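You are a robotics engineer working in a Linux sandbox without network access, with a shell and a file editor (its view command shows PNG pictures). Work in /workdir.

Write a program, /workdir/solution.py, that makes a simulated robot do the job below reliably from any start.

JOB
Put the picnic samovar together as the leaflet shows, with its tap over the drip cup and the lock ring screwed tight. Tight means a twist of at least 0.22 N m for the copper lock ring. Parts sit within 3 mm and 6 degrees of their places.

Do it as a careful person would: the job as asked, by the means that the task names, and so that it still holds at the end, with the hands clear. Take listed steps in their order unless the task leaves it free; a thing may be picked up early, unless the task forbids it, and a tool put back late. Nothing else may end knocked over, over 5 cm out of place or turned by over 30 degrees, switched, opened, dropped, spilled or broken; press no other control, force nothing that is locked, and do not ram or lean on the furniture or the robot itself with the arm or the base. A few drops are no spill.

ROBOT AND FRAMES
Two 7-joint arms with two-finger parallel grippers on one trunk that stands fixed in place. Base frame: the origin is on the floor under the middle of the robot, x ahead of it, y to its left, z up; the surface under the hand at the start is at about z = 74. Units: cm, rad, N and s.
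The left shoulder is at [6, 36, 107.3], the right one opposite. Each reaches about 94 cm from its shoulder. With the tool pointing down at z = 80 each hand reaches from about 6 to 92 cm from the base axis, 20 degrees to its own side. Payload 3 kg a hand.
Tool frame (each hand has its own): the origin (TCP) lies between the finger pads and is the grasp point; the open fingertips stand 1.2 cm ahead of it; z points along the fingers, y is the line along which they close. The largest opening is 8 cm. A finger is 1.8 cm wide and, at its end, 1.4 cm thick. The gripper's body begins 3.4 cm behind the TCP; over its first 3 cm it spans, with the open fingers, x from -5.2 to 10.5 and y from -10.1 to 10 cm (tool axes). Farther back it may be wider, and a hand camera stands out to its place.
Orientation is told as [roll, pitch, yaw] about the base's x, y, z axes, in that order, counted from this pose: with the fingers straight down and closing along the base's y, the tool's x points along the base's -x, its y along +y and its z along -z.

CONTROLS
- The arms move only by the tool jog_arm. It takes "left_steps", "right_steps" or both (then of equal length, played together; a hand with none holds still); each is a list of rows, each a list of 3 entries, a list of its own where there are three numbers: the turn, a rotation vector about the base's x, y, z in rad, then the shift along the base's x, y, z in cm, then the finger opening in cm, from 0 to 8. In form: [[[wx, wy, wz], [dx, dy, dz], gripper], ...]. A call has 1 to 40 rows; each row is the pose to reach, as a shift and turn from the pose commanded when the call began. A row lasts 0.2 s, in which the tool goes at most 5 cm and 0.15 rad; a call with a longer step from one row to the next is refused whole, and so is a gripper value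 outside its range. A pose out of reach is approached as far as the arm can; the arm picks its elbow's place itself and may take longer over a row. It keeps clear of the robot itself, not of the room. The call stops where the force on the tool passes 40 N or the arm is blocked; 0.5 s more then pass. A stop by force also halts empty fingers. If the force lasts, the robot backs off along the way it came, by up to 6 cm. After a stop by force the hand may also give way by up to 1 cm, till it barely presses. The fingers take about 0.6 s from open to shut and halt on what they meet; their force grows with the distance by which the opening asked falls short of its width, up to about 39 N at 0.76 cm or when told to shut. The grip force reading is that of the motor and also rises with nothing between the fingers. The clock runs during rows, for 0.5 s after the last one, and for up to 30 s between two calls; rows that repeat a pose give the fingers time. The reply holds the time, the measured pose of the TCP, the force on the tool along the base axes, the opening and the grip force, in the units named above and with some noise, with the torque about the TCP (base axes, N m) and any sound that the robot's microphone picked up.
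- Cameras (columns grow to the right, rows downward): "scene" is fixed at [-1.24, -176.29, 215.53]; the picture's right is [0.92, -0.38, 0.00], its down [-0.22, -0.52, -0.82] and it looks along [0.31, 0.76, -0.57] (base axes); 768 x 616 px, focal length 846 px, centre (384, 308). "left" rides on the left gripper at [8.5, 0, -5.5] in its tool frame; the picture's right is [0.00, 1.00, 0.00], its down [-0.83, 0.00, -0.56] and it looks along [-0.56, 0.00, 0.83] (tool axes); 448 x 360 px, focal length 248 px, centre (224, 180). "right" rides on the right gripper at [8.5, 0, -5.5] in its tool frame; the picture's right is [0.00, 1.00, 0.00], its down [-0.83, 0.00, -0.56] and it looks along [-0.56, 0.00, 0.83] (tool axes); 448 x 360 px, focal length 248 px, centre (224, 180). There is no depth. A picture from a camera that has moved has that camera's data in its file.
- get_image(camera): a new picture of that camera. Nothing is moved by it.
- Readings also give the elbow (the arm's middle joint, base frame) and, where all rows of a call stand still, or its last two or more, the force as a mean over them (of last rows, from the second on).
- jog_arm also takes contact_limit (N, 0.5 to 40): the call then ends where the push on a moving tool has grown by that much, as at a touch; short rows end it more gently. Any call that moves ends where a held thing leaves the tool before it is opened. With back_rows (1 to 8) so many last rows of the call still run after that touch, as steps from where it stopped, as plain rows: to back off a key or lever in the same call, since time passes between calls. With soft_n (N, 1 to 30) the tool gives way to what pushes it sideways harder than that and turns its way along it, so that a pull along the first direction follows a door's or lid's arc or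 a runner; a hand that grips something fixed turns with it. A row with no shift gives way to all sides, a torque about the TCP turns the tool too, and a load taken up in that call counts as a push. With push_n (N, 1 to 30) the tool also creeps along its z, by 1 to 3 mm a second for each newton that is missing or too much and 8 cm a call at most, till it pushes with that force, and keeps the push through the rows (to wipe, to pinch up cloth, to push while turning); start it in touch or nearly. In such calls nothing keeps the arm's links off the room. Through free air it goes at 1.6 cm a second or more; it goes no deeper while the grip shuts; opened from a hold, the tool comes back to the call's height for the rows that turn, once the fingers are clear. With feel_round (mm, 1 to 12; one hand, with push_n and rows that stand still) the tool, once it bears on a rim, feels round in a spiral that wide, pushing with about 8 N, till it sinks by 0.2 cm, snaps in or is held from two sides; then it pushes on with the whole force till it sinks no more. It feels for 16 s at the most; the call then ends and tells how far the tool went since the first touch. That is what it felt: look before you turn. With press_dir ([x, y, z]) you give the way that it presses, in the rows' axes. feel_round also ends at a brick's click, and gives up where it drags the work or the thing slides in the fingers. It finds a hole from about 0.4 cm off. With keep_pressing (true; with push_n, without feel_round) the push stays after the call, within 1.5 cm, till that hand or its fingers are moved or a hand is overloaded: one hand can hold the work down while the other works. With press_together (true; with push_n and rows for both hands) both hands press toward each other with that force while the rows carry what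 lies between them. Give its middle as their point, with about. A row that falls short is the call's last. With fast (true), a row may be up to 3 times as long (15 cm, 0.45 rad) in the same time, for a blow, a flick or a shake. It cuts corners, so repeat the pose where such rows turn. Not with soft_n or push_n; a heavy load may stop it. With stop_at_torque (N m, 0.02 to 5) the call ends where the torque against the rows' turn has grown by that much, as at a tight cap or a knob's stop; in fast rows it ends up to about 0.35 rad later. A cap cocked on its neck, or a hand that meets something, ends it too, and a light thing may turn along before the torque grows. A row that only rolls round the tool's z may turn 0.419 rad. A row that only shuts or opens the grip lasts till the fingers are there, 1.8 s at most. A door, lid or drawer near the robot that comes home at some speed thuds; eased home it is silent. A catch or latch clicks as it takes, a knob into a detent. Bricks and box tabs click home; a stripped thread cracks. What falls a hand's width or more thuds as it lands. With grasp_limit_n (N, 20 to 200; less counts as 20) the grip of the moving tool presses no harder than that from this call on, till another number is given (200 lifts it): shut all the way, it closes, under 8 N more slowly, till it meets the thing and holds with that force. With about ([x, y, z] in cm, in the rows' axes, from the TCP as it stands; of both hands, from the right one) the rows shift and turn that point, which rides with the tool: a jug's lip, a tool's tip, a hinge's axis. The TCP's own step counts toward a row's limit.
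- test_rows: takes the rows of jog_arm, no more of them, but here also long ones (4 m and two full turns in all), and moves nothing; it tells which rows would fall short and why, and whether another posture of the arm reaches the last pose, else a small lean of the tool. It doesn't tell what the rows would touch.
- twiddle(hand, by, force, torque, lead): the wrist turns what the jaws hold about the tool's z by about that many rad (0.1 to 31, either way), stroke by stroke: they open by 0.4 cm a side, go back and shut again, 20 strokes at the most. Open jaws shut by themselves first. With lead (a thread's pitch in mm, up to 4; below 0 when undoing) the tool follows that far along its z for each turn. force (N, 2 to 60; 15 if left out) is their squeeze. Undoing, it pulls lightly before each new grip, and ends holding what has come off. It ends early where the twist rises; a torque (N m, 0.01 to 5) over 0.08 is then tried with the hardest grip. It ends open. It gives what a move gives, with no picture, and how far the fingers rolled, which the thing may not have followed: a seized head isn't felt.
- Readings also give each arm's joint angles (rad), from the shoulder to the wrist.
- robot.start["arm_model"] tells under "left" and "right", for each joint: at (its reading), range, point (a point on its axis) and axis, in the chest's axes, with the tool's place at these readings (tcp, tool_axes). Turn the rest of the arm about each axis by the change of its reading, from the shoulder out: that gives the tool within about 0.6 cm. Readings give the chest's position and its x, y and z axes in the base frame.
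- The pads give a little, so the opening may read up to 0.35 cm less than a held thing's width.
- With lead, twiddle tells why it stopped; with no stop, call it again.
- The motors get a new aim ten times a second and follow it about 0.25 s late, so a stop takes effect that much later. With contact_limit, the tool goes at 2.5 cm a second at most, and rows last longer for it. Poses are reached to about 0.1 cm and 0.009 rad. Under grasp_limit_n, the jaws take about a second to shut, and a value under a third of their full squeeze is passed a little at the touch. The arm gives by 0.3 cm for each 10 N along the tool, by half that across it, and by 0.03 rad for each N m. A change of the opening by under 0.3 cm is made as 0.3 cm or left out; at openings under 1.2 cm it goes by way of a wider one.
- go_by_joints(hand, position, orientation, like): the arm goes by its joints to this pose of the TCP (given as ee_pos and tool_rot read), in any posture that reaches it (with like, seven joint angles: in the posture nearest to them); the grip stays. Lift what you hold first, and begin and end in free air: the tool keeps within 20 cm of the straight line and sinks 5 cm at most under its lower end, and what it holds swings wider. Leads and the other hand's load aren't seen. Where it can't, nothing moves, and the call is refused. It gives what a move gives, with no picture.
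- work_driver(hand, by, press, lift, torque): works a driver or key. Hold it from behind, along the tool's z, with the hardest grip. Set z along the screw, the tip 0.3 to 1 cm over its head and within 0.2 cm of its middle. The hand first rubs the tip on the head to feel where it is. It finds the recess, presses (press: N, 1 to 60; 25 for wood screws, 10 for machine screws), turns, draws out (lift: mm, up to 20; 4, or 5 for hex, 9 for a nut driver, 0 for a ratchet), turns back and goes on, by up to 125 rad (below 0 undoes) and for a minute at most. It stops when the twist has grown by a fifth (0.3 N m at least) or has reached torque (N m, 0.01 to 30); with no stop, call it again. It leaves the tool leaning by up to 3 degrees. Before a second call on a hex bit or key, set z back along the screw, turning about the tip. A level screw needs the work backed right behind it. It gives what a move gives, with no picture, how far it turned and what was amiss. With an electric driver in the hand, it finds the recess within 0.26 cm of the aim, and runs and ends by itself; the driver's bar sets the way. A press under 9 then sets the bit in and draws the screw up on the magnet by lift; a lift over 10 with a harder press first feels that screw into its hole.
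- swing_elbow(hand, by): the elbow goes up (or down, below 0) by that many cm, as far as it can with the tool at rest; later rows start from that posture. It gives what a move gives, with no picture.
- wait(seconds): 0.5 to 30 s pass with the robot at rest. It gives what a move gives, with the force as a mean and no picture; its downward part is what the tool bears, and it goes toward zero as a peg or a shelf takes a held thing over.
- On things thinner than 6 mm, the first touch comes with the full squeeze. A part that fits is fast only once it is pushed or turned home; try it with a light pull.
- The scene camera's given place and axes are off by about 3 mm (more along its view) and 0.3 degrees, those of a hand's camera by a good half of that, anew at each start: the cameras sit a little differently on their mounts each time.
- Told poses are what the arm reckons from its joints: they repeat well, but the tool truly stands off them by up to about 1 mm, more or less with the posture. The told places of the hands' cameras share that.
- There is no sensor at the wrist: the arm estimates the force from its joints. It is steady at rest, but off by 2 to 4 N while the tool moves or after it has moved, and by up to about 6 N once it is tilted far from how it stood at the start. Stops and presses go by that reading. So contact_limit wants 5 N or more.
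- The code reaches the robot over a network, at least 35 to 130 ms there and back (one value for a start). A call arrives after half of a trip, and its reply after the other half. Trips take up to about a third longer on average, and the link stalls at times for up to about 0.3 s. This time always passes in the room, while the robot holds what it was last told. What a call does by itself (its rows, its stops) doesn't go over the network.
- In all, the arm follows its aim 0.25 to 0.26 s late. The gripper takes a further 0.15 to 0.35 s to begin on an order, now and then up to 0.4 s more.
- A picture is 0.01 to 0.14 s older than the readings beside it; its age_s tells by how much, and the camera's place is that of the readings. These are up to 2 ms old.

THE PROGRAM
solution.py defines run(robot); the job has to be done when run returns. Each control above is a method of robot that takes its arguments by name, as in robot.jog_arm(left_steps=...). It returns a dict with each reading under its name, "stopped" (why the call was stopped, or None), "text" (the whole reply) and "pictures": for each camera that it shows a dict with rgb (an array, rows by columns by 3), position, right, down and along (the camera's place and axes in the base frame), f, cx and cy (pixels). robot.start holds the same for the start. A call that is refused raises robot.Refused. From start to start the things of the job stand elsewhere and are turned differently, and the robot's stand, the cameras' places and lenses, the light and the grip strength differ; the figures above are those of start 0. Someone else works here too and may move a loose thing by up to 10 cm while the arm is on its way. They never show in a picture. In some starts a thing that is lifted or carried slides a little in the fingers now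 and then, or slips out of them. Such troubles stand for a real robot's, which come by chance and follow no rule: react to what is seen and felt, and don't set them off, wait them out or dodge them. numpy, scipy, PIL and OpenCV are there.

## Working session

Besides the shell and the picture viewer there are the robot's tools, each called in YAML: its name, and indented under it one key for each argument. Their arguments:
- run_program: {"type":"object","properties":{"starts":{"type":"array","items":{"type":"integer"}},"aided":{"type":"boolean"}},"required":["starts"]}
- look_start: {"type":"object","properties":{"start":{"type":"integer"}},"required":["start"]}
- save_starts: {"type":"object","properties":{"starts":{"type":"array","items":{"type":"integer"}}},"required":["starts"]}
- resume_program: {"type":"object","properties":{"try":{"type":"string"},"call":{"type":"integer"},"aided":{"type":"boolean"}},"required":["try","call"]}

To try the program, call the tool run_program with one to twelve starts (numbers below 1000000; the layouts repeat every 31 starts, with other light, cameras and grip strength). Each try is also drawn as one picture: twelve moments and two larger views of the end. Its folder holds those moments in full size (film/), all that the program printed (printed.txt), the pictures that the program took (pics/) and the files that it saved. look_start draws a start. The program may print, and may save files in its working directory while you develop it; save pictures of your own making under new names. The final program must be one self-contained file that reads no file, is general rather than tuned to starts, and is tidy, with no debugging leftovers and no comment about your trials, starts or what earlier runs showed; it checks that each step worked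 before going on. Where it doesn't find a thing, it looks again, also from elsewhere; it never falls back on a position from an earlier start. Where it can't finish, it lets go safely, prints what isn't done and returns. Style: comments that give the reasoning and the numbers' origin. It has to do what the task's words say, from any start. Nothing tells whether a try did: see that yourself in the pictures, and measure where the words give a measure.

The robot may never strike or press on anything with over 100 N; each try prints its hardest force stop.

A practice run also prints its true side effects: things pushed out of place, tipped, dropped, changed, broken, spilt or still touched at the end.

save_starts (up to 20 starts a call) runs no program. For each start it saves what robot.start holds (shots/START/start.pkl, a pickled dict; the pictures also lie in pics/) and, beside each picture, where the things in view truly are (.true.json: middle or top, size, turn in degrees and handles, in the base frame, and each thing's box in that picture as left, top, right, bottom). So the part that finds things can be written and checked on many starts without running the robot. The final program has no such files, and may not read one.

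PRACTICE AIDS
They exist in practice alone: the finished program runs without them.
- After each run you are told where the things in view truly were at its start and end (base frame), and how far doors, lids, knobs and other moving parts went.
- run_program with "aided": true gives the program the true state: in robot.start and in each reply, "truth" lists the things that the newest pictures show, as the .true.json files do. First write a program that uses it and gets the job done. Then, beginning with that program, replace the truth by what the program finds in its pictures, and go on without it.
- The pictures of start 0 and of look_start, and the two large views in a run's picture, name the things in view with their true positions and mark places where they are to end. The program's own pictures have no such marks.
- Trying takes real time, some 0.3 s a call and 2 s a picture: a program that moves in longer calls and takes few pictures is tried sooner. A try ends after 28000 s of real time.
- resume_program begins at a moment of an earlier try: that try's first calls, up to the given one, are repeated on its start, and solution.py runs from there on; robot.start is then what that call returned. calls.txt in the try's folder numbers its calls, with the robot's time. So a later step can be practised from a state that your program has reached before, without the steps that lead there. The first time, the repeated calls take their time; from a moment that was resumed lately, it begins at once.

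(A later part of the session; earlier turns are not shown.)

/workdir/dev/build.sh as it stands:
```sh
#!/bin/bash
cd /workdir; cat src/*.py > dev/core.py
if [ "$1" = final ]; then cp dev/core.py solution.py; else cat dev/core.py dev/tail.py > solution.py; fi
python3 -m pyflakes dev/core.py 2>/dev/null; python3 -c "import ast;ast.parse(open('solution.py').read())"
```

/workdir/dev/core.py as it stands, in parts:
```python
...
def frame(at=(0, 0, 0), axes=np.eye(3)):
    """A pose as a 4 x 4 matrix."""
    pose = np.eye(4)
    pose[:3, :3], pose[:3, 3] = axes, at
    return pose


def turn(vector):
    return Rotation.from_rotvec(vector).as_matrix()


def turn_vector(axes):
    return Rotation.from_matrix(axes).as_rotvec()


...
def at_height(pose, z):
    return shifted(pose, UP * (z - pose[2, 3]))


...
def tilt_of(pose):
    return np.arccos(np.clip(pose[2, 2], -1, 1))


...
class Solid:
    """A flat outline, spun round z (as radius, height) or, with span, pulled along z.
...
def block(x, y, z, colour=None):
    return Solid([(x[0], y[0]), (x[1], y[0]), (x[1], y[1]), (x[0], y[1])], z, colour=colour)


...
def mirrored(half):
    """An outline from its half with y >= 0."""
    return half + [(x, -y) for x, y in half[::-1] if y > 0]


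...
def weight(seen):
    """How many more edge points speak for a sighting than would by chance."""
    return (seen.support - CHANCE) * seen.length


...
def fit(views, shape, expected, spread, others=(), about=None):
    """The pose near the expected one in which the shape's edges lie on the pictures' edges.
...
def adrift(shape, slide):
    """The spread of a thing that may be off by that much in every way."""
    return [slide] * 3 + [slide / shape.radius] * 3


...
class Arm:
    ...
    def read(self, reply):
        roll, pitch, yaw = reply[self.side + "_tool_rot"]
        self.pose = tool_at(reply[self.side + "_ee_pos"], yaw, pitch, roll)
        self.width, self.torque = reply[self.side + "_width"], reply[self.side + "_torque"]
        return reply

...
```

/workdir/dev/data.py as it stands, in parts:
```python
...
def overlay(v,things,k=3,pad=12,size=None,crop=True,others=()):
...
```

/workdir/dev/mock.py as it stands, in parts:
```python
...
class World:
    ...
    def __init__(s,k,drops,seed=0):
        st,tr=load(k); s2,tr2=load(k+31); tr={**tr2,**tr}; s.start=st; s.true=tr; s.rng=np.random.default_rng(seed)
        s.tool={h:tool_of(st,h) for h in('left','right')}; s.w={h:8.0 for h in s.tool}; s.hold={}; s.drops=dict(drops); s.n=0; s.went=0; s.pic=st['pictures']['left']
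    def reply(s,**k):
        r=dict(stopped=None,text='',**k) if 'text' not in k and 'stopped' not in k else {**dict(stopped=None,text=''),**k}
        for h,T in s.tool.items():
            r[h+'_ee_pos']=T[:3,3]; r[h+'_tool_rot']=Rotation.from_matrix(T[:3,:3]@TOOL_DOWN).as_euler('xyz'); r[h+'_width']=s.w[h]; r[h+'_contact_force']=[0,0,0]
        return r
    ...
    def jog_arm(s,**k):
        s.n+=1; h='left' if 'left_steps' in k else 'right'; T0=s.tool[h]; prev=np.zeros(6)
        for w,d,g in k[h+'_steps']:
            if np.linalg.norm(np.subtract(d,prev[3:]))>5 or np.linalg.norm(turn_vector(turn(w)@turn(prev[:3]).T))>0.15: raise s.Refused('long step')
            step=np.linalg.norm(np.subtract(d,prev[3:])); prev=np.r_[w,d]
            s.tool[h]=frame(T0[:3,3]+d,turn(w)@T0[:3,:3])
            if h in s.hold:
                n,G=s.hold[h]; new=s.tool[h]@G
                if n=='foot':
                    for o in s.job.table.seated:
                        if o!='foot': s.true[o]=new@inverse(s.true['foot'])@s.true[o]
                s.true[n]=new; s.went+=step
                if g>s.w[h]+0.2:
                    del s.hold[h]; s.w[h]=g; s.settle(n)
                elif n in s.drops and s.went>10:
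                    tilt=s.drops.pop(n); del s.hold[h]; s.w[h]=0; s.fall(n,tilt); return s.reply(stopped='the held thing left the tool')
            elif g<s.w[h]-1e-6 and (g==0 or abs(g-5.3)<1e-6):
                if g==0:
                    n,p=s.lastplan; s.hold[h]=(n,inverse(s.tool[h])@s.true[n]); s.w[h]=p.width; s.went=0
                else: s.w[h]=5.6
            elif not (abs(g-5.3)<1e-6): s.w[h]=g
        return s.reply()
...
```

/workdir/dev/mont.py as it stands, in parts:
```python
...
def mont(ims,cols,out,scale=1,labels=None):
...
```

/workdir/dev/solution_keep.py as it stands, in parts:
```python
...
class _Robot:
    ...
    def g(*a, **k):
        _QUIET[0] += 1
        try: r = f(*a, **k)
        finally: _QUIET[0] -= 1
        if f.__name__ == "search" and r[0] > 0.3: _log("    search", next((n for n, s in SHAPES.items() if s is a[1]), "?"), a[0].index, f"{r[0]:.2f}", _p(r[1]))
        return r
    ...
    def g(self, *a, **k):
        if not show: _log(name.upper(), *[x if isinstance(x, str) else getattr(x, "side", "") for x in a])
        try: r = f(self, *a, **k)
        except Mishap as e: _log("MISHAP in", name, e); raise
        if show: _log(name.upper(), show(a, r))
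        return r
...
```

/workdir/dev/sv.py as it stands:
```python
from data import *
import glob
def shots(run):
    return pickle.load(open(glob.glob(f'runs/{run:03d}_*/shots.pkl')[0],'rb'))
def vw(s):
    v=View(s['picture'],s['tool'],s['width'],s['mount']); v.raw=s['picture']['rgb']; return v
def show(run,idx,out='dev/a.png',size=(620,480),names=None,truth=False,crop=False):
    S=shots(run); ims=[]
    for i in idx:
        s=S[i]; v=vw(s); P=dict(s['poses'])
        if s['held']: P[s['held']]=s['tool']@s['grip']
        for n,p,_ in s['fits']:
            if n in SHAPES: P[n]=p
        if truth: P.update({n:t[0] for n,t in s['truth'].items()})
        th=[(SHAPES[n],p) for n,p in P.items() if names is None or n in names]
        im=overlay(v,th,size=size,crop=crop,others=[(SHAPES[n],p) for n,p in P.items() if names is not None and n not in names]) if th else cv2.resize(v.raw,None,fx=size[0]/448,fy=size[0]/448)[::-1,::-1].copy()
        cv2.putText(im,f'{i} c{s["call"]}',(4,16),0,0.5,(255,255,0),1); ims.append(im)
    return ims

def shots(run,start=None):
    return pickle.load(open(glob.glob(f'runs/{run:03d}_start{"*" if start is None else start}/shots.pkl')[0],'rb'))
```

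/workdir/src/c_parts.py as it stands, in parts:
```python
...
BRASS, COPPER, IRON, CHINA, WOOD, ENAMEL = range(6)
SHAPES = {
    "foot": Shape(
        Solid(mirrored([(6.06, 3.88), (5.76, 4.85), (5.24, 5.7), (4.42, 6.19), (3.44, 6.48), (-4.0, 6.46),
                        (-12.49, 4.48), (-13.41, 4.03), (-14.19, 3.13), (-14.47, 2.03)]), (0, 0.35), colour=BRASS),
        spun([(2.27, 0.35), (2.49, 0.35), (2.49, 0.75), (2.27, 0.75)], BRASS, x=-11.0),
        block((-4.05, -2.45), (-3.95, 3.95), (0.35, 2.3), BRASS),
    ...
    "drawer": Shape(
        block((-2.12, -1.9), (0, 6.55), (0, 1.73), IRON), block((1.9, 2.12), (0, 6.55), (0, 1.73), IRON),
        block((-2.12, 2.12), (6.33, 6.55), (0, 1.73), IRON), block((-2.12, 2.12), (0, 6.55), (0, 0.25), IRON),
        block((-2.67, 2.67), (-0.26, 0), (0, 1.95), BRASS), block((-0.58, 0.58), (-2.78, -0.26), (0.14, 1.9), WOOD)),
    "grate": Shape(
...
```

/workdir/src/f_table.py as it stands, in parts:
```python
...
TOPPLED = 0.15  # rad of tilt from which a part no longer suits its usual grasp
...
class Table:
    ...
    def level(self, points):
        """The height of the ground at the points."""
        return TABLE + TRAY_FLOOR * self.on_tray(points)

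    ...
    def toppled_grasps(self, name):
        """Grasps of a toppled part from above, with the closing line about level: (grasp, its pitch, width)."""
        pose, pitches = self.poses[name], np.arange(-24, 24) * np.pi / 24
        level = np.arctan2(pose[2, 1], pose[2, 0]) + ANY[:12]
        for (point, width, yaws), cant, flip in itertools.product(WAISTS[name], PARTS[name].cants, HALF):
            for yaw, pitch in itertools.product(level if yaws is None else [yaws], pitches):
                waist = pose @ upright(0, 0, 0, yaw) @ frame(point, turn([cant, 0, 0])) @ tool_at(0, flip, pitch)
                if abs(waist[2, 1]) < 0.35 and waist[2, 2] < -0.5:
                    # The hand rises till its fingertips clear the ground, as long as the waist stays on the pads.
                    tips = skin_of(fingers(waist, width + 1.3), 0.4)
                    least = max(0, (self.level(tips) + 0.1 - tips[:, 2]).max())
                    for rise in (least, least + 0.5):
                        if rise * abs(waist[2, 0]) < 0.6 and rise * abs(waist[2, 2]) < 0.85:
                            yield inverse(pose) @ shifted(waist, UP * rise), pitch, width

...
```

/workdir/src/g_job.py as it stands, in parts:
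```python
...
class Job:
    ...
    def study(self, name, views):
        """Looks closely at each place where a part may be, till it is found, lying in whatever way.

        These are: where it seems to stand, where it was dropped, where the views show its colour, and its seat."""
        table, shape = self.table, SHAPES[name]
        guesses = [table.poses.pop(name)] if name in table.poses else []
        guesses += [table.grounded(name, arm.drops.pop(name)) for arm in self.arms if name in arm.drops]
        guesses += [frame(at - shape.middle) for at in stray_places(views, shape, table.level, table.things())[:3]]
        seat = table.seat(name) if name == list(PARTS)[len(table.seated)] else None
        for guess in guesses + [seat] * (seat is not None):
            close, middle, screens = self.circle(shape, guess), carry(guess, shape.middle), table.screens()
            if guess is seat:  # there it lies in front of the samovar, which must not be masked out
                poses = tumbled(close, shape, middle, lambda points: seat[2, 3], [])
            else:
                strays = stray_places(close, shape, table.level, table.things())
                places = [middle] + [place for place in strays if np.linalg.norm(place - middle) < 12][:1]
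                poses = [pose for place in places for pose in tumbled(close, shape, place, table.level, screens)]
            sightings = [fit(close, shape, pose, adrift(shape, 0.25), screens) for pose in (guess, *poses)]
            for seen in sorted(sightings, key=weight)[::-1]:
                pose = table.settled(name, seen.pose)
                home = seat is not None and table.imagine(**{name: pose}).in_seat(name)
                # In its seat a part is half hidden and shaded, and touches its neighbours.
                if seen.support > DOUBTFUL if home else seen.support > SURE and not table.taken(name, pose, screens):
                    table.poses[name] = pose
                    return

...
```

View /workdir/dev/a.png

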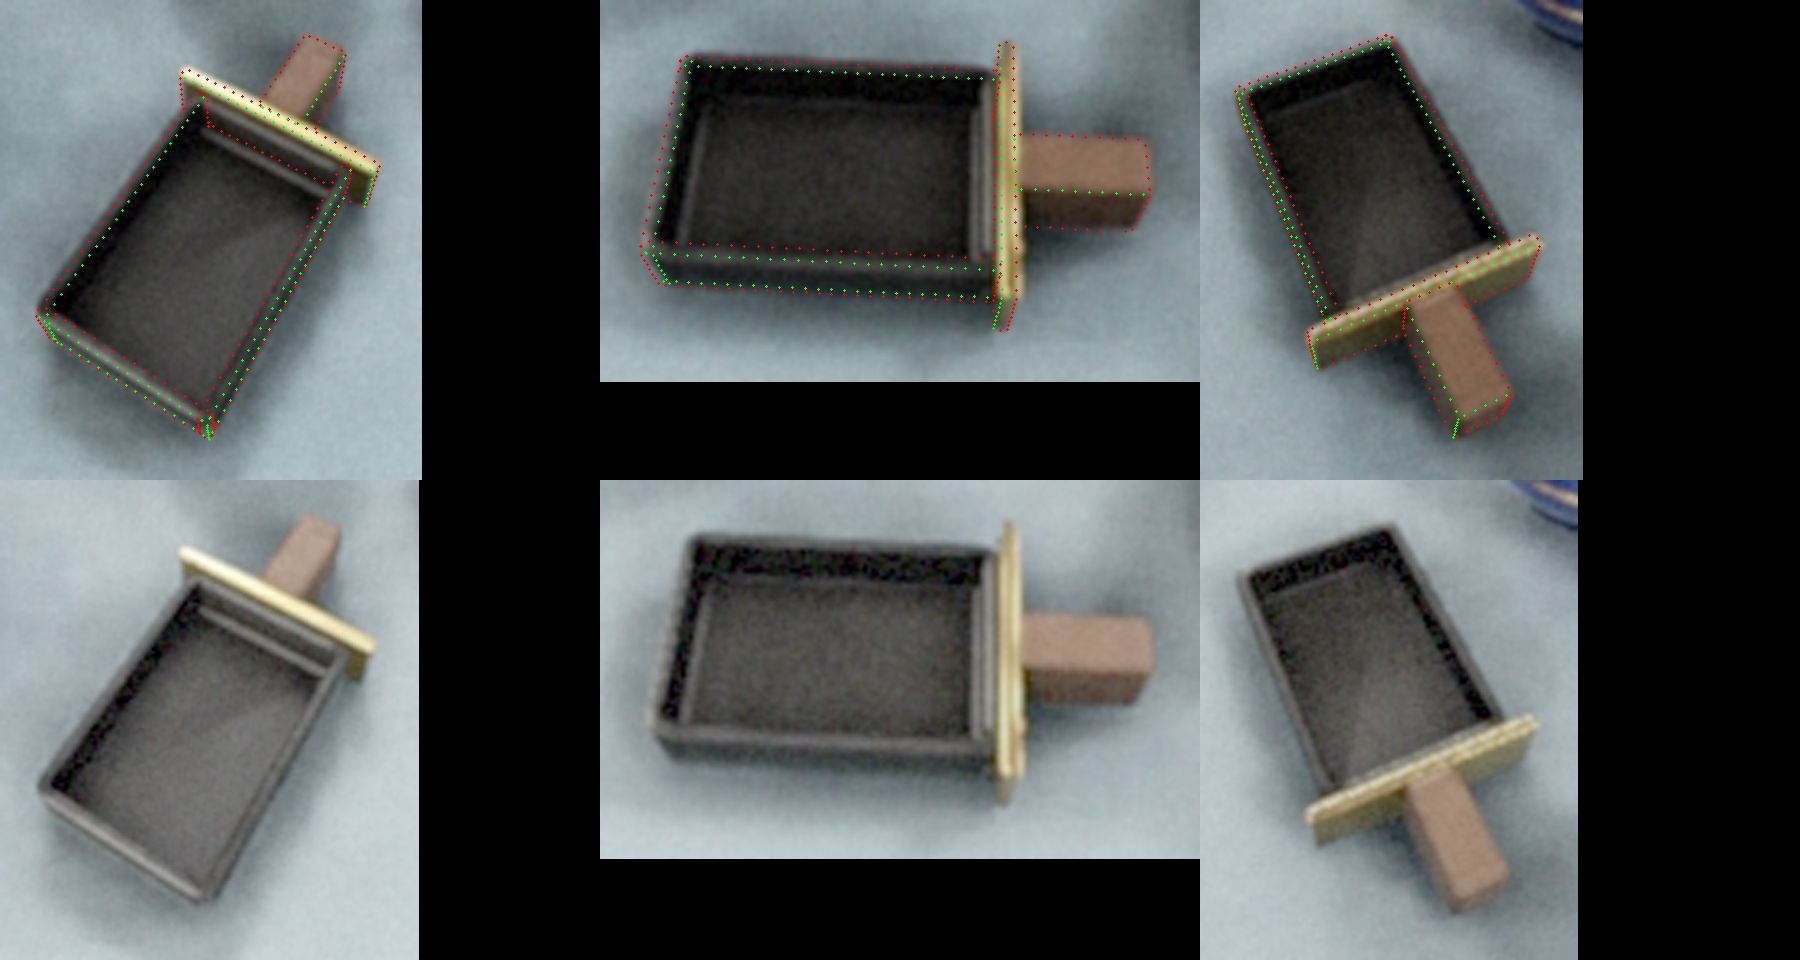

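```bash
cd /workdir && python - <<'E'
def sub(path, a, b):
    s=open(path).read(); assert s.count(a)==1,(path,a,s.count(a)); open(path,'w').write(s.replace(a,b))
sub('src/c_parts.py','''        block((-2.12, -1.9), (0, 6.55), (0, 1.73), IRON), block((1.9, 2.12), (0, 6.55), (0, 1.73), IRON),
        block((-2.12, 2.12), (6.33, 6.55), (0, 1.73), IRON), block((-2.12, 2.12), (0, 6.55), (0, 0.25), IRON),
''','''        Solid(mirrored([(0, 2.12), (1.73, 2.12), (1.73, 1.9), (0.25, 1.9)]), (0, 6.55),
              frame(axes=np.roll(np.eye(3), 2, 0)), IRON),
        *(block((-1.9, 1.9), y, (0.25, 1.73), IRON) for y in ((0, 0.22), (6.33, 6.55))),
''')
E
sh dev/build.sh; cat > dev/t.py <<'E'
from sv import *
S=shots(19,8); V=[vw(S[i]) for i in (17,18,19)]; t=S[19]['truth']['drawer'][0]; sh=SHAPES['drawer']
flip=t@frame((0,0,1.95),turn([0,np.pi,0]))
for p in (t,flip):
    f=fit(V,sh,p,adrift(sh,0.25)); print(f.pose[:3,3],np.degrees(tilt_of(f.pose)),f.support,f.length,weight(f))
    print([ (round(g.support,2),g.length) for g in (fit([v],sh,f.pose,adrift(sh,0.02)) for v in V)])
mont([overlay(v,[(sh,t)],size=(600,480)) for v in V],3,'dev/a.png')
E
python dev/t.py
```

```text
[ 70.61 -27.87  74.74] 1.2551637955039845 0.5501138393665063 1229 368.8399085814362
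[(np.float64(0.69), 447), (np.float64(0.5), 400), (np.float64(0.51), 382)]
[ 70.63 -27.84  76.58] 175.99706562254124 0.6628414919587468 851 351.3281096568935
[(np.float64(0.66), 312), (np.float64(0.71), 272), (np.float64(0.67), 267)]
```

View /workdir/dev/a.png

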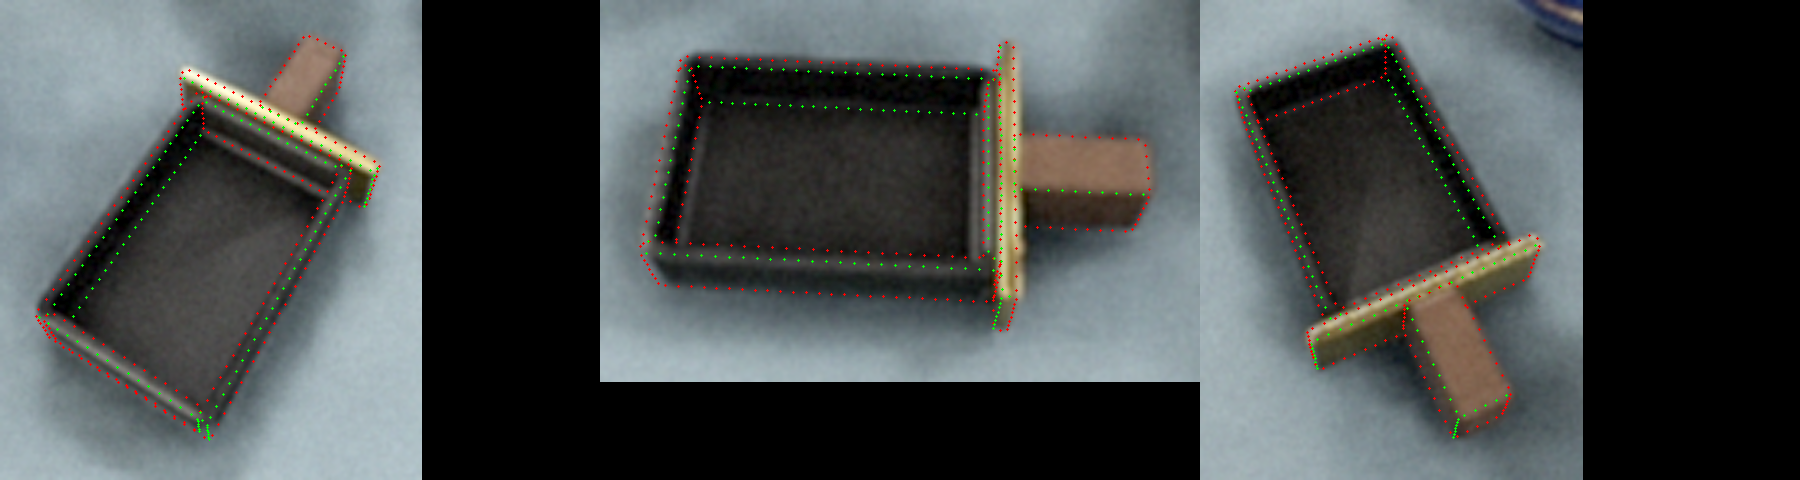

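```bash
cd /workdir && python - <<'E'
def sub(path, a, b):
    s=open(path).read(); assert s.count(a)==1,(path,a,s.count(a)); open(path,'w').write(s.replace(a,b))
sub('src/f_table.py','''                    least = max(0, (self.level(tips) + 0.1 - tips[:, 2]).max())
                    for rise in (least, least + 0.5):
                        if rise * abs(waist[2, 0]) < 0.6 and rise * abs(waist[2, 2]) < 0.85:''','''                    least = max(0, (self.level(tips) + 0.05 - tips[:, 2]).max())
                    for rise in (least, least + 0.5):
                        if rise * abs(waist[2, 0]) < 0.75 and rise * abs(waist[2, 2]) < 1.05 - 0.2 * (name != "key"):''')
sub('src/g_job.py','''            for seen in sorted(sightings, key=weight)[::-1]:
''','''            # Most parts land upright, and the dark drawer looks much the same upside down.
            for seen in sorted(sightings, key=lambda seen: -weight(seen) * (1 + 0.1 * (tilt_of(seen.pose) < TOPPLED))):
''')
s=open('dev/mock.py').read()
s=s.replace("r[h+'_contact_force']=[0,0,0]","r[h+'_torque']=[0,0,0.1+0.5*(s.wound and h in s.hold)]")
s=s.replace("s.n=0; s.went=0;","s.n=0; s.went=0; s.wound=False; s.rolled=0;")
s=s.replace("""            if h in s.hold:
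                n,G=s.hold[h]; new""","""            if 'grasp_limit_n' in k and g==0: s.hold[h]=None; s.w[h]=5.5
            elif h in s.hold and s.hold[h] is None:
                s.rolled+=dr; s.true['ring']=at_height(s.true['ring'],s.true['tank'][2,3]+13.9-0.6*min(s.rolled/18.85,1)); s.wound=s.rolled>18.85
                if g>6: del s.hold[h]; s.w[h]=g
                if s.wound and 'stop_at_torque' in k: return s.reply(stopped='torque')
            elif h in s.hold:
                n,G=s.hold[h]; new""")
s=s.replace("prev=np.r_[w,d]\n","dr=np.linalg.norm(turn_vector(turn(w)@turn(prev[:3]).T)); prev=np.r_[w,d]\n")
open('dev/mock.py','w').write(s)
E
sh dev/build.sh; (timeout 280 python dev/mock.py "[1,5,7,9,11]" "dict(key=1.57)" 2>&1 | grep -v "trying again" > /tmp/a.txt) & (timeout 280 python dev/mock.py "[2,3,6,8,10]" "dict(key=1.57)" 2>&1 | grep -v "trying again" > /tmp/b.txt); wait; cat /tmp/a.txt /tmp/b.txt
```

```text
   set down foot tilt 0.0 -> 0.0
   DROP key [72.32 10.33 75.65] tilt 1.73
neither hand can take the key where it lies; giving up
1 {'key': 1.57} NOT DONE neither hand can take the key where it lies 213 calls 19 s
   DROP key [59.09  6.79 75.06] tilt 1.73
neither hand can take the key where it lies; giving up
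5 {'key': 1.57} NOT DONE neither hand can take the key where it lies 192 calls 16 s
   set down foot tilt 0.0 -> 0.0
   DROP key [64.17 26.24 75.65] tilt 1.73
neither hand can take the key where it lies; giving up
7 {'key': 1.57} NOT DONE neither hand can take the key where it lies 197 calls 15 s
   set down foot tilt 0.0 -> 0.0
   DROP key [61.29  7.35 75.05] tilt 1.73
neither hand can take the key where it lies; giving up
9 {'key': 1.57} NOT DONE neither hand can take the key where it lies 212 calls 17 s
   set down foot tilt 0.0 -> 0.0
   DROP key [69.99 22.44 75.09] tilt 1.36
neither hand can take the key where it lies; giving up
11 {'key': 1.57} NOT DONE neither hand can take the key where it lies 206 calls 24 s
   set down foot tilt 0.0 -> 0.0
   DROP key [68.84  9.9  75.06] tilt 1.73
neither hand can take the key where it lies; giving up
2 {'key': 1.57} NOT DONE neither hand can take the key where it lies 215 calls 21 s
   set down foot tilt 0.0 -> 0.0
   DROP key [63.23  8.26 75.06] tilt 1.73
neither hand can take the key where it lies; giving up
3 {'key': 1.57} NOT DONE neither hand can take the key where it lies 213 calls 17 s
   set down foot tilt 0.0 -> 0.0
   DROP key [68.14  8.31 75.06] tilt 1.73
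neither hand can take the key where it lies; giving up
6 {'key': 1.57} NOT DONE neither hand can take the key where it lies 213 calls 16 s
   set down foot tilt 0.0 -> 0.0
   DROP key [68.54 22.7  75.06] tilt 1.73
neither hand can take the key where it lies; giving up
8 {'key': 1.57} NOT DONE neither hand can take the key where it lies 207 calls 14 s
   set down foot tilt 0.0 -> 0.0
   DROP key [59.87 19.62 75.06] tilt 1.73
neither hand can take the key where it lies; giving up
10 {'key': 1.57} NOT DONE neither hand can take the key where it lies 197 calls 80 s
```

```bash
cd /workdir; wc -l src/*.py; cat src/a_head.py src/b_geom.py src/c_parts.py
```

```text
    12 src/a_head.py
   302 src/b_geom.py
   121 src/c_parts.py
   387 src/d_sight.py
   123 src/e_arm.py
   360 src/f_table.py
   578 src/g_job.py
  1883 total
"""Assembles the picnic samovar (draft header)."""
import collections
import contextlib
import copy
import functools
import itertools

import cv2
import numpy as np
from scipy.ndimage import gaussian_filter
from scipy.spatial.transform import Rotation

# ---------------------------------------------------------------- frames

UP = np.array([0.0, 0.0, 1.0])
TOOL_DOWN = np.diag([-1.0, 1.0, -1.0])  # tool axes at roll = pitch = yaw = 0


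def frame(at=(0, 0, 0), axes=np.eye(3)):
    """A pose as a 4 x 4 matrix."""
    pose = np.eye(4)
    pose[:3, :3], pose[:3, 3] = axes, at
    return pose


def turn(vector):
    return Rotation.from_rotvec(vector).as_matrix()


def turn_vector(axes):
    return Rotation.from_matrix(axes).as_rotvec()


def upright(x, y, z, heading=0.0):
    return frame((x, y, z), turn(UP * heading))


def tool_at(at, yaw=0.0, pitch=0.0, roll=0.0):
    """A pose of the tool; a pitch below zero points the fingers ahead, away from the camera."""
    return frame(at, Rotation.from_euler("xyz", [roll, pitch, yaw]).as_matrix() @ TOOL_DOWN)


def shifted(pose, by):
    """The pose moved along the base axes."""
    return frame(pose[:3, 3] + by, pose[:3, :3])


def at_height(pose, z):
    return shifted(pose, UP * (z - pose[2, 3]))


def carry(pose, points):
    return np.asarray(points, float) @ pose[:3, :3].T + pose[:3, 3]


def inverse(pose):
    return frame(-pose[:3, 3] @ pose[:3, :3], pose[:3, :3].T)


def heading_of(pose):
    return np.arctan2(pose[1, 0] - pose[0, 1], pose[0, 0] + pose[1, 1])


def tilt_of(pose):
    return np.arccos(np.clip(pose[2, 2], -1, 1))


def wrap(angle):
    return (angle + np.pi) % (2 * np.pi) - np.pi


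def thinned(count, most):
    return np.linspace(0, count - 1, min(count, most)).astype(int)


def unit(vectors):
    return vectors / np.maximum(np.linalg.norm(vectors, axis=-1, keepdims=True), 1e-9)


# ---------------------------------------------------------------- solids

class Solid:
    """A flat outline, spun round z (as radius, height) or, with span, pulled along z.

    It tells the distance to its surface, for clearances and for what hides what, and the
    edges that it shows to a camera.
    """
    CELL = 0.025    # cm a cell of the distance table, a tenth of the thinnest wall
    BORDER = 1.0    # cm of table round the outline
    SPACING = 0.25  # cm between edge points, some four pixels in a close view
    CREASE = 0.5    # rad: a flatter corner shows as an edge only in profile

    def __init__(self, outline, span=None, pose=np.eye(4), colour=None):
        corners = np.array(outline, float)
        ahead = np.roll(corners, -1, 0)
        if (corners[:, 0] * ahead[:, 1] - corners[:, 1] * ahead[:, 0]).sum() < 0:
            corners = corners[::-1]
        self.corners, self.span, self.pose, self.colour = corners, span, pose, colour
        self.sides = np.roll(corners, -1, 0) - corners
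        self.normals = unit(self.sides[:, ::-1] * [1, -1])
        self.sharp = (self.normals * np.roll(self.normals, 1, 0)).sum(1) < np.cos(self.CREASE)
        low, high = corners.min(0), corners.max(0)
        if span is None:
            self.box = np.array([[-high[0], -high[0], low[1]], [high[0], high[0], high[1]]])
        else:
            self.box = np.array([[*low, span[0]], [*high, span[1]]])
        self.origin = low - self.BORDER
        self.table = None

    def _make_table(self):
        size = np.ceil((self.corners.max(0) + self.BORDER - self.origin) / self.CELL).astype(int)
        outlines = [self.corners]
        if self.span is None:  # with its mirror image, so that the axis is no surface
            outlines.append(self.corners * [-1, 1])
        inside = np.zeros(size[::-1], np.uint8)
        for outline in outlines:
            cv2.fillPoly(inside, [np.int32((outline - self.origin) / self.CELL * 16)], 1, shift=4)
        self.table = self.CELL * (cv2.distanceTransform(1 - inside, cv2.DIST_L2, 5)
                                  - cv2.distanceTransform(inside, cv2.DIST_L2, 5)).T

    def _distance(self, local):
        if self.table is None:
            self._make_table()
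        x, y, z = local[..., 0], local[..., 1], local[..., 2]
        a, b = (np.hypot(x, y), z) if self.span is None else (x, y)
        a, b = (a - self.origin[0]) / self.CELL + 0.5, (b - self.origin[1]) / self.CELL + 0.5
        i, j = np.clip(a, 0, self.table.shape[0] - 1), np.clip(b, 0, self.table.shape[1] - 1)
        gap = self.table[i.astype(int), j.astype(int)] + 0.7 * self.CELL * np.hypot(a - i, b - j)
        if self.span is not None:
            gap = np.maximum(gap, np.maximum(self.span[0] - z, z - self.span[1]))
        return gap

    def distance(self, points):
        """Signed distance of points in the part's frame, below zero inside."""
        return self._distance(carry(inverse(self.pose), points))

    def hides(self, points, eye):
        """Which of the points lie behind this solid, seen from the eye."""
        back = inverse(self.pose)
        start, eye = carry(back, points), carry(back, eye)
        way = unit(eye - start) + 1e-9
        limits = (self.box[:, None] - start) / way
        # The first 0.1 cm are skipped, as an edge point lies on its own solid.
        enter = np.maximum(limits.min(0).max(1), 0.1)
        leave = np.minimum(limits.max(0).min(1), np.linalg.norm(eye - start, axis=1))
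        hidden = np.zeros(len(start), bool)
        hit = np.flatnonzero(leave > enter)
        if len(hit):
            length = (leave - enter)[hit]
            steps = enter[hit, None] + length[:, None] * np.linspace(0, 1, int(length.max() / 0.15) + 3)
            along = start[hit, None] + steps[..., None] * way[hit, None]
            hidden[hit] = self._distance(along).min(1) < -0.05
        return hidden

    def _line(self, a, b, profile):
        count = max(1, int(round(np.linalg.norm(b - a) / self.SPACING)))
        points = a + (np.arange(count)[:, None] + 0.5) / count * (b - a)
        return points, np.tile(unit(b - a), (count, 1)), np.full(count, profile)

    def _spun_edges(self, eye):
        reach, bearing = max(np.hypot(*eye[:2]), 1e-6), np.arctan2(eye[1], eye[0])
        for k, (r, z) in enumerate(self.corners):
            if r > 0:
                count = max(12, int(2 * np.pi * r / self.SPACING))
                angle = np.arange(count) * 2 * np.pi / count
                out = reach * np.cos(angle - bearing) - r
                one, two = (n[0] * out + n[1] * (eye[2] - z) > 0 for n in self.normals[[k - 1, k]])
                keep = (one != two) | (one & self.sharp[k])
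                c, s = np.cos(angle[keep]), np.sin(angle[keep])
                yield np.c_[r * c, r * s, z + 0 * c], np.c_[-s, c, 0 * c], (one != two)[keep]
            # A cone's flank shows its profile where the line of sight grazes it.
            (nr, nz), (r2, z2) = self.normals[k], self.corners[k] + self.sides[k]
            if nr > 0.05 and abs(graze := (r - nz * (eye[2] - z) / nr) / reach) < 1:
                for angle in bearing + np.arccos(graze) * np.array([-1, 1]):
                    c, s = np.cos(angle), np.sin(angle)
                    yield self._line(np.array([r * c, r * s, z]), np.array([r2 * c, r2 * s, z2]), True)

    def _pulled_edges(self, eye):
        front = ((eye[:2] - self.corners) * self.normals).sum(1) > 0
        ends = (self.span[0], eye[2] < self.span[0]), (self.span[1], eye[2] > self.span[1])
        for k, corner in enumerate(self.corners):
            for z, seen in ends:
                if seen or front[k]:
                    yield self._line(np.r_[corner, z], np.r_[corner + self.sides[k], z], seen != front[k])
            if front[k] != front[k - 1] or (front[k] and self.sharp[k]):
                yield self._line(np.r_[corner, self.span[0]], np.r_[corner, self.span[1]], front[k] != front[k - 1])

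    def edges(self, eye):
        """Points, directions and in-profile flags of the edges that face the eye."""
        eye = carry(inverse(self.pose), eye)
        pieces = list(self._spun_edges(eye) if self.span is None else self._pulled_edges(eye))
        if not pieces:
            return np.zeros((0, 3)), np.zeros((0, 3)), np.zeros(0, bool)
        points, ways, profile = (np.concatenate(column) for column in zip(*pieces))
        return carry(self.pose, points), ways @ self.pose[:3, :3].T, profile

    @functools.cache
    def skin(self, spacing):
        """Points spread over the surface, with their outward normals."""
        points, normals = [], []
        for corner, side, normal in zip(self.corners, self.sides, self.normals):
            count = int(np.linalg.norm(side) / spacing) + 1
            for a, b in corner + np.arange(count)[:, None] / count * side:
                if self.span is None:
                    angle = np.linspace(0, 2 * np.pi, int(2 * np.pi * a / spacing) + 1, endpoint=False)
                    c, s = np.cos(angle), np.sin(angle)
                    points.append(np.c_[a * c, a * s, b + 0 * c])
                    normals.append(np.c_[normal[0] * c, normal[0] * s, normal[1] + 0 * c])
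                else:
                    z = np.linspace(*self.span, int((self.span[1] - self.span[0]) / spacing) + 2)
                    points.append(np.c_[a + 0 * z, b + 0 * z, z])
                    normals.append(np.tile([*normal, 0], (len(z), 1)))
        if self.span is not None:
            grid = np.array(list(itertools.product(
                *(np.arange(low + spacing / 2, high, spacing) for low, high in self.box.T[:2])))).reshape(-1, 2)
            for z, side in zip(self.span, (-1, 1)):
                face = np.c_[grid, np.full(len(grid), z)]
                points.append(face[self._distance(face) <= 1e-6])
                normals.append(np.tile(UP * side, (len(points[-1]), 1)))
        return carry(self.pose, np.concatenate(points)), np.concatenate(normals) @ self.pose[:3, :3].T


def spun(outline, colour, x=0.0):
    return Solid(outline, pose=frame((x, 0, 0)), colour=colour)


def block(x, y, z, colour=None):
    return Solid([(x[0], y[0]), (x[1], y[0]), (x[1], y[1]), (x[0], y[1])], z, colour=colour)


def slab(outline, x, colour=None):
    """An outline in (y, z), pulled along x."""
    return Solid(outline, x, frame(axes=np.roll(np.eye(3), 1, 0)), colour)


def tube(path, radius, colour):
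    """Round rods from point to point."""
    rods = []
    for a, b in zip(np.array(path[:-1], float), np.array(path[1:], float)):
        length = np.linalg.norm(b - a)
        axes = Rotation.align_vectors([b - a], [UP])[0].as_matrix()
        rods.append(Solid([(0, 0), (radius, 0), (radius, length), (0, length)], pose=frame(a, axes), colour=colour))
    return rods


def mirrored(half):
    """An outline from its half with y >= 0."""
    return half + [(x, -y) for x, y in half[::-1] if y > 0]


class Shape:
    """A rigid thing made of solids."""
    SIDE_STEP = (0.35, 0.2)  # rad; the outline hardly changes within half of that

    def __init__(self, *solids):
        self.solids = solids
        ends = np.concatenate([carry(s.pose, list(itertools.product(*s.box.T))) for s in solids])
        self.middle = (ends.min(0) + ends.max(0)) / 2
        self.radius, self.top = np.linalg.norm(ends - self.middle, axis=1).max(), ends[:, 2].max()
        self.round = all(s.span is None and np.allclose(s.pose, np.eye(4)) for s in solids)

    @staticmethod
    def joined(things):
        """One shape of several (shape, pose)."""
        solids = [(copy.copy(solid), pose) for shape, pose in things for solid in shape.solids]
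        for solid, pose in solids:
            solid.pose = pose @ solid.pose
        return Shape(*(solid for solid, _ in solids))

    def distance(self, points):
        return np.min([solid.distance(points) for solid in self.solids], 0)

    def hides(self, points, eye):
        way = unit(points - eye)
        grazing = np.linalg.norm(np.cross(way, self.middle - eye), axis=1) < self.radius
        hidden = np.zeros(len(points), bool)
        for solid in self.solids * bool(grazing.any()):
            rest = grazing & ~hidden
            hidden[rest] = solid.hides(points[rest], eye)
        return hidden

    def edges(self, eye):
        points, ways, profile = (np.concatenate(c) for c in zip(*(s.edges(eye) for s in self.solids)))
        seen = ~self.hides(points, eye)
        return points[seen], ways[seen], profile[seen]

    def side_of(self, eyes):
        """From which side each eye sees the shape, in steps of SIDE_STEP round it and up."""
        x, y, z = (eyes - self.middle).T
        return np.rint(np.c_[np.arctan2(y, x), np.arctan2(z, np.hypot(x, y))] / self.SIDE_STEP).astype(int)

    @functools.cache
    def outline_from(self, side):
        """A few of the edge points seen from that side, at the 35 cm of a view over the table."""
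        bearing, rise = np.multiply(side, self.SIDE_STEP)
        way = np.array([np.cos(bearing) * np.cos(rise), np.sin(bearing) * np.cos(rise), np.sin(rise)])
        points, ways, _ = self.edges(self.middle + 35 * way)
        every = int(self.radius / 2.5) + 1
        return points[::every], ways[::every]

    @functools.cache
    def sketch_from(self, side):
        """The same as one array, with an equal count of points from every side."""
        outline = np.array(self.outline_from(side))
        return outline[:, np.linspace(0, outline.shape[1] - 1, 64).astype(int)]

    @functools.cache
    def skin(self, spacing=0.5):
        """Points spread over the surface, their normals and their materials."""
        skins = [solid.skin(spacing) for solid in self.solids]
        colours = [s.colour for s, (points, _) in zip(self.solids, skins) for _ in points]
        return (*(np.concatenate(column) for column in zip(*skins)), np.array(colours))


# ---------------------------------------------------------------- the parts
# Sizes were measured in close pictures. Each part's origin is on its axis, at its underside;
# x points away from the tap, and y to the side of the pot's spout.

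BRASS, COPPER, IRON, CHINA, WOOD, ENAMEL = range(6)

SHAPES = {
    "foot": Shape(
        Solid(mirrored([(6.06, 3.88), (5.76, 4.85), (5.24, 5.7), (4.42, 6.19), (3.44, 6.48), (-4.0, 6.46),
                        (-12.49, 4.48), (-13.41, 4.03), (-14.19, 3.13), (-14.47, 2.03)]), (0, 0.35), colour=BRASS),
        spun([(2.27, 0.35), (2.49, 0.35), (2.49, 0.75), (2.27, 0.75)], BRASS, x=-11.0),
        block((-4.05, -2.45), (-3.95, 3.95), (0.35, 2.3), BRASS),
        block((2.45, 4.05), (-3.95, 3.95), (0.35, 2.3), BRASS),
        block((-4.1, 4.1), (-4.0, 4.0), (2.3, 2.73), BRASS),
        spun([(0, 2.73), (3.39, 2.73), (3.39, 2.97), (2.34, 3.62), (3.1, 4.6), (3.2, 6.0), (2.74, 6.0), (2.76, 4.6),
              (0, 4.6)], BRASS)),
    "cup": Shape(
        spun([(0, 0), (1.95, 0), (2.03, 0.74), (2.77, 1.26), (2.85, 2.6), (2.58, 2.6), (2.51, 1.31), (1.79, 0.59),
              (0, 0.59)], BRASS)),
    "drawer": Shape(
        Solid(mirrored([(0, 2.12), (1.73, 2.12), (1.73, 1.9), (0.25, 1.9)]), (0, 6.55),
              frame(axes=np.roll(np.eye(3), 2, 0)), IRON),
        *(block((-1.9, 1.9), y, (0.25, 1.73), IRON) for y in ((0, 0.22), (6.33, 6.55))),
        block((-2.67, 2.67), (-0.26, 0), (0, 1.95), BRASS), block((-0.58, 0.58), (-2.78, -0.26), (0.14, 1.9), WOOD)),
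    "grate": Shape(
        spun([(0, 0), (2.6, 0), (2.6, 0.5), (0.56, 0.5), (0.56, 2.65), (0.42, 2.8), (0, 2.8)], IRON)),
    "tank": Shape(
        spun([(0, 0), (2.58, 0), (2.62, 0.7), (4.73, 2.56), (5.31, 3.56), (5.43, 7.05), (5.61, 9.63), (5.05, 11.2),
              (4.61, 11.2), (4.61, 4.0), (1.9, 3.0), (1.9, 15.8), (1.55, 15.8), (1.55, 3.0), (0, 3.0)], BRASS),
        spun([(0, 2.2), (0.98, 2.2), (0.98, 4.6), (0.65, 4.6), (0.58, 2.6), (0, 2.6)], BRASS, x=-8.51),
        *tube([(-5.0, 0, 3.39), (-7.6, 0, 3.39)], 0.5, BRASS),
        *tube([(-9.4, 0, 3.39), (-10.5, 0, 3.39), (-11.0, 0, 2.9), (-11.0, 0, 1.55)], 0.36, BRASS),
        *(rod for y in (-1, 1) for rod in tube([(-2.37, 7.8 * y, 9.62), (2.37, 7.8 * y, 9.62)], 0.63, WOOD)),
        *(rod for y in (-1, 1) for x in (-2.0, 2.0)
          for rod in tube([(x, 5.2 * y, 7.9), (x, 6.9 * y, 8.1), (x, 7.7 * y, 9.3)], 0.25, BRASS))),
    "key": Shape(
        spun([(0, 0), (0.5, 0), (0.5, 2.0), (0.74, 2.07), (0.41, 2.61), (0, 2.61)], BRASS),
        slab([(0.5, 2.55), (1.28, 3.61), (1.1, 4.57), (0, 5.18), (-1.1, 4.57), (-1.28, 3.61), (-0.5, 2.55)],
             (-0.24, 0.24), BRASS)),
    "lid": Shape(
        spun([(1.95, 0), (4.5, 0), (4.5, 0.5), (5.2, 0.5), (5.2, 0.77), (2.5, 1.48), (2.5, 2.6), (1.95, 2.6)], BRASS)),
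    "ring": Shape(
        spun([(1.94, 0), (2.77, 0), (2.77, 1.2), (1.94, 1.2)], COPPER)),
    "crown": Shape(
        spun([(2.0, 0), (2.33, 0), (2.29, 1.74), (2.88, 2.21), (2.9, 3.1), (2.43, 3.1), (2.2, 2.2), (1.73, 2.2),
              (1.75, 1.37), (2.0, 1.37)], BRASS)),
    "pot": Shape(
        spun([(0, 0), (2.08, 0), (2.13, 1.02), (3.37, 1.93), (3.69, 3.01), (3.47, 3.99), (2.22, 5.1), (2.2, 5.87),
              (1.82, 5.87), (1.82, 2.0), (0, 2.0)], CHINA),
        *tube([(0, 3.5, 2.63), (0, 4.95, 3.1), (0, 5.5, 4.7), (0, 6.25, 5.55)], 0.41, CHINA),
        *tube([(0, -3.1, 4.43), (0, -4.8, 4.82), (0, -5.68, 4.17), (0, -5.35, 2.75), (0, -3.5, 2.1)], 0.34, CHINA)),
    "cover": Shape(
        spun([(0, 0), (1.66, 0), (1.7, 0.6), (2.2, 0.6), (2.25, 0.89), (0.55, 1.5), (0, 1.5)], CHINA),
        spun([(0, 1.5), (0.5, 1.5), (0.67, 1.75), (0.68, 2.68), (0.4, 3.0), (0, 3.0)], BRASS)),
}
FOOT_BODY = Shape(*SHAPES["foot"].solids[2:])  # without the plate, on which a fallen part may lie
STAND = Shape(spun([(0.6, 0), (1.2, 0), (1.2, 1.2), (0.6, 1.2)], WOOD))  # holds the key upright on its tray
KEY_IN_STAND = Shape(*SHAPES["key"].solids, *STAND.solids)
TRAY_HALF = np.array([15.5, 13.5])
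TRAY = Shape(
    block((-15.2, 15.2), (-13.2, 13.2), (0, 0.6), ENAMEL),
    *(block(sorted((14.9 * x, 15.5 * x)), (-13.5, 13.5), (0, 1.4), ENAMEL) for x in (-1, 1)),
    *(block((-15.5, 15.5), sorted((12.9 * y, 13.5 * y)), (0, 1.4), ENAMEL) for y in (-1, 1)))

# on, seat: the part that it goes on, and where in that part's frame. entry: from where, counted from
# the seat, it slides in. hold: the grasp point. opening, width: of the fingers, round it and on it.
# closing: the tool's yaws against the part that suit its faces. alike: the turns that change nothing.
# cants: tips of the closing line. The key's bow has seven sides and rolls between level pads; tipped
# by the slope of a side, one pad lies on that side and the other on the corner opposite.
Part = collections.namedtuple("Part", "on seat entry hold opening width closing alike cants", defaults=[(0,)])
ANY, HALF, ONE = np.arange(24) * np.pi / 12, np.array([0, np.pi]), np.zeros(1)
# The foot's weight lies toward the cup's end, and would tip it round pads that close across it.
LENGTHWISE = ANY[np.abs(np.sin(ANY)) > 0.8]
PARTS = {  # in the leaflet's order
    "foot": Part(None, None, UP * 0.3, (0, 0, 5.8), 8.0, 6.36, LENGTHWISE, ONE),
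    "cup": Part("foot", (-10.98, 0, 0.4), UP * 0.35, (0, 0, 2.3), 7.6, 5.6, ANY, ANY),
    "drawer": Part("foot", (0, -4.05, 0.4), np.array([0, -7.2, 0]), (0, -1.75, 1.4), 3.5, 1.2, ONE + np.pi / 2, ONE),
    "grate": Part("foot", (0, 0, 4.6), UP * 1.4, (0, 0, 2.85), 2.3, 1.12, ANY, ANY),
    "tank": Part("foot", (0, 0, 5.2), UP * 0.8, (0, 0, 14.3), 6.5, 3.8, ANY, ONE),
    "key": Part("tank", (-8.51, 0, 2.6), UP * 2.0, (0, 0, 3.75), 4.5, 2.46, HALF, HALF, (-0.18, 0.18)),
    "lid": Part("tank", (0, 0, 10.7), UP * 5.1, (0, 0, 2.85), 7.5, 4.93, ANY, ANY),
    "ring": Part("tank", (0, 0, 13.9), UP * 1.9, (0, 0, 1.35), 7.5, 5.57, ANY, ANY),
    "crown": Part("tank", (0, 0, 14.5), UP * 1.3, (0, 0, 2.6), 7.6, 5.74, ANY, ANY),
    "pot": Part("crown", (0, 0, 2.2), UP * 0.9, (0, 0, 6.4), 6.4, 4.45, ANY, ONE),
    "cover": Part("pot", (0, 0, 5.2), UP * 0.6, (0, 0, 2.9), 3.5, 1.29, ANY, ANY),
}
# Where a part that has fallen over can be pinched: the point, the width there, and the yaw of the closing
# line against the part, which also turns the point; None where any yaw will do.
WAISTS = {
    "cup": [((0, 0, 2.0), 5.62, None)],
    "drawer": [((-1.6, 0, 1.0), 1.18, np.pi / 2), ((1.5, 0, 0.9), 4.24, np.pi / 2), ((5.3, 0, 0.9), 4.24, np.pi / 2)],
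    "grate": [((0, 0, 2.0), 1.12, None), ((0, 0, 0.25), 5.2, None)],
    "tank": [((0, 0, 14.5), 3.8, None)],
    "key": [((0, 0, 3.9), 2.46, 0)],
    "lid": [((0, 0, 2.1), 4.95, None), ((0, 3.57, 0.6), 3.25, None), ((0, -3.57, 0.6), 3.25, None)],
    "ring": [((0, 0, 0.6), 5.55, None)],
    "crown": [((0, 0, 2.6), 5.76, None)],
    "pot": [((0, 0, 5.6), 4.43, None), ((0, 0, 3.1), 7.36, None)],
    "cover": [((0, 0, 2.2), 1.32, None), ((0, 0, 0.75), 4.45, None)],
}
LOOKALIKES = ("cup", "ring", "crown")  # all round, 5.6 to 5.8 cm wide and of a warm colour
RING_TRAVEL = 0.6  # from where its thread begins till it bears on the lid
RING_PITCH = 0.2   # a turn, right-handed
HANDLE, HANDLE_LENGTH = (0, 7.8, 9.62), 5.66  # the middle of the tank's left handle; its length between the pads

# The hand in the tool's frame, from the task's figures and from the other hand's pictures.
FINGER = Shape(slab([(0, 1.2), (1.4, 1.2), (1.4, -0.35), (2.6, -2.1), (2.6, -3.4), (1.3, -3.4), (1.6, -2.1),
                     (0.75, -0.6), (0, -0.6)], (-0.9, 0.9)))
PAD_EDGES = np.array([[(0.75, 0.3, 1.04), (0.75, 0.78, 1.04)], [(0.75, 1.025, 0.94), (0.75, 1.025, -0.52)],
                      [(0.65, 0.775, -0.62), (-0.65, 0.775, -0.62)], [(-0.75, 0.25, -0.62), (-0.75, 0.68, -0.62)]])
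PALM = Shape(
    block((-2.1, 2.1), (-10.3, 10.3), (-11.0, -3.4)), block((-5.2, -2.1), (-1.4, 1.4), (-8.0, -4.5)),
    block((7.9, 10.6), (-1.3, 1.3), (-8.1, -5.1)), block((2.1, 7.9), (-1.0, 1.0), (-10.0, -7.0)),
    spun([(0, -27.0), (6.0, -27.0), (4.4, -10.5), (0, -10.5)], None))


def fingers(tool, opening):
    """Both fingers, as (shape, pose)."""
    return [(FINGER, tool @ upright(0, 0, 0, half) @ frame((0, opening / 2, 0))) for half in (0, np.pi)]
```

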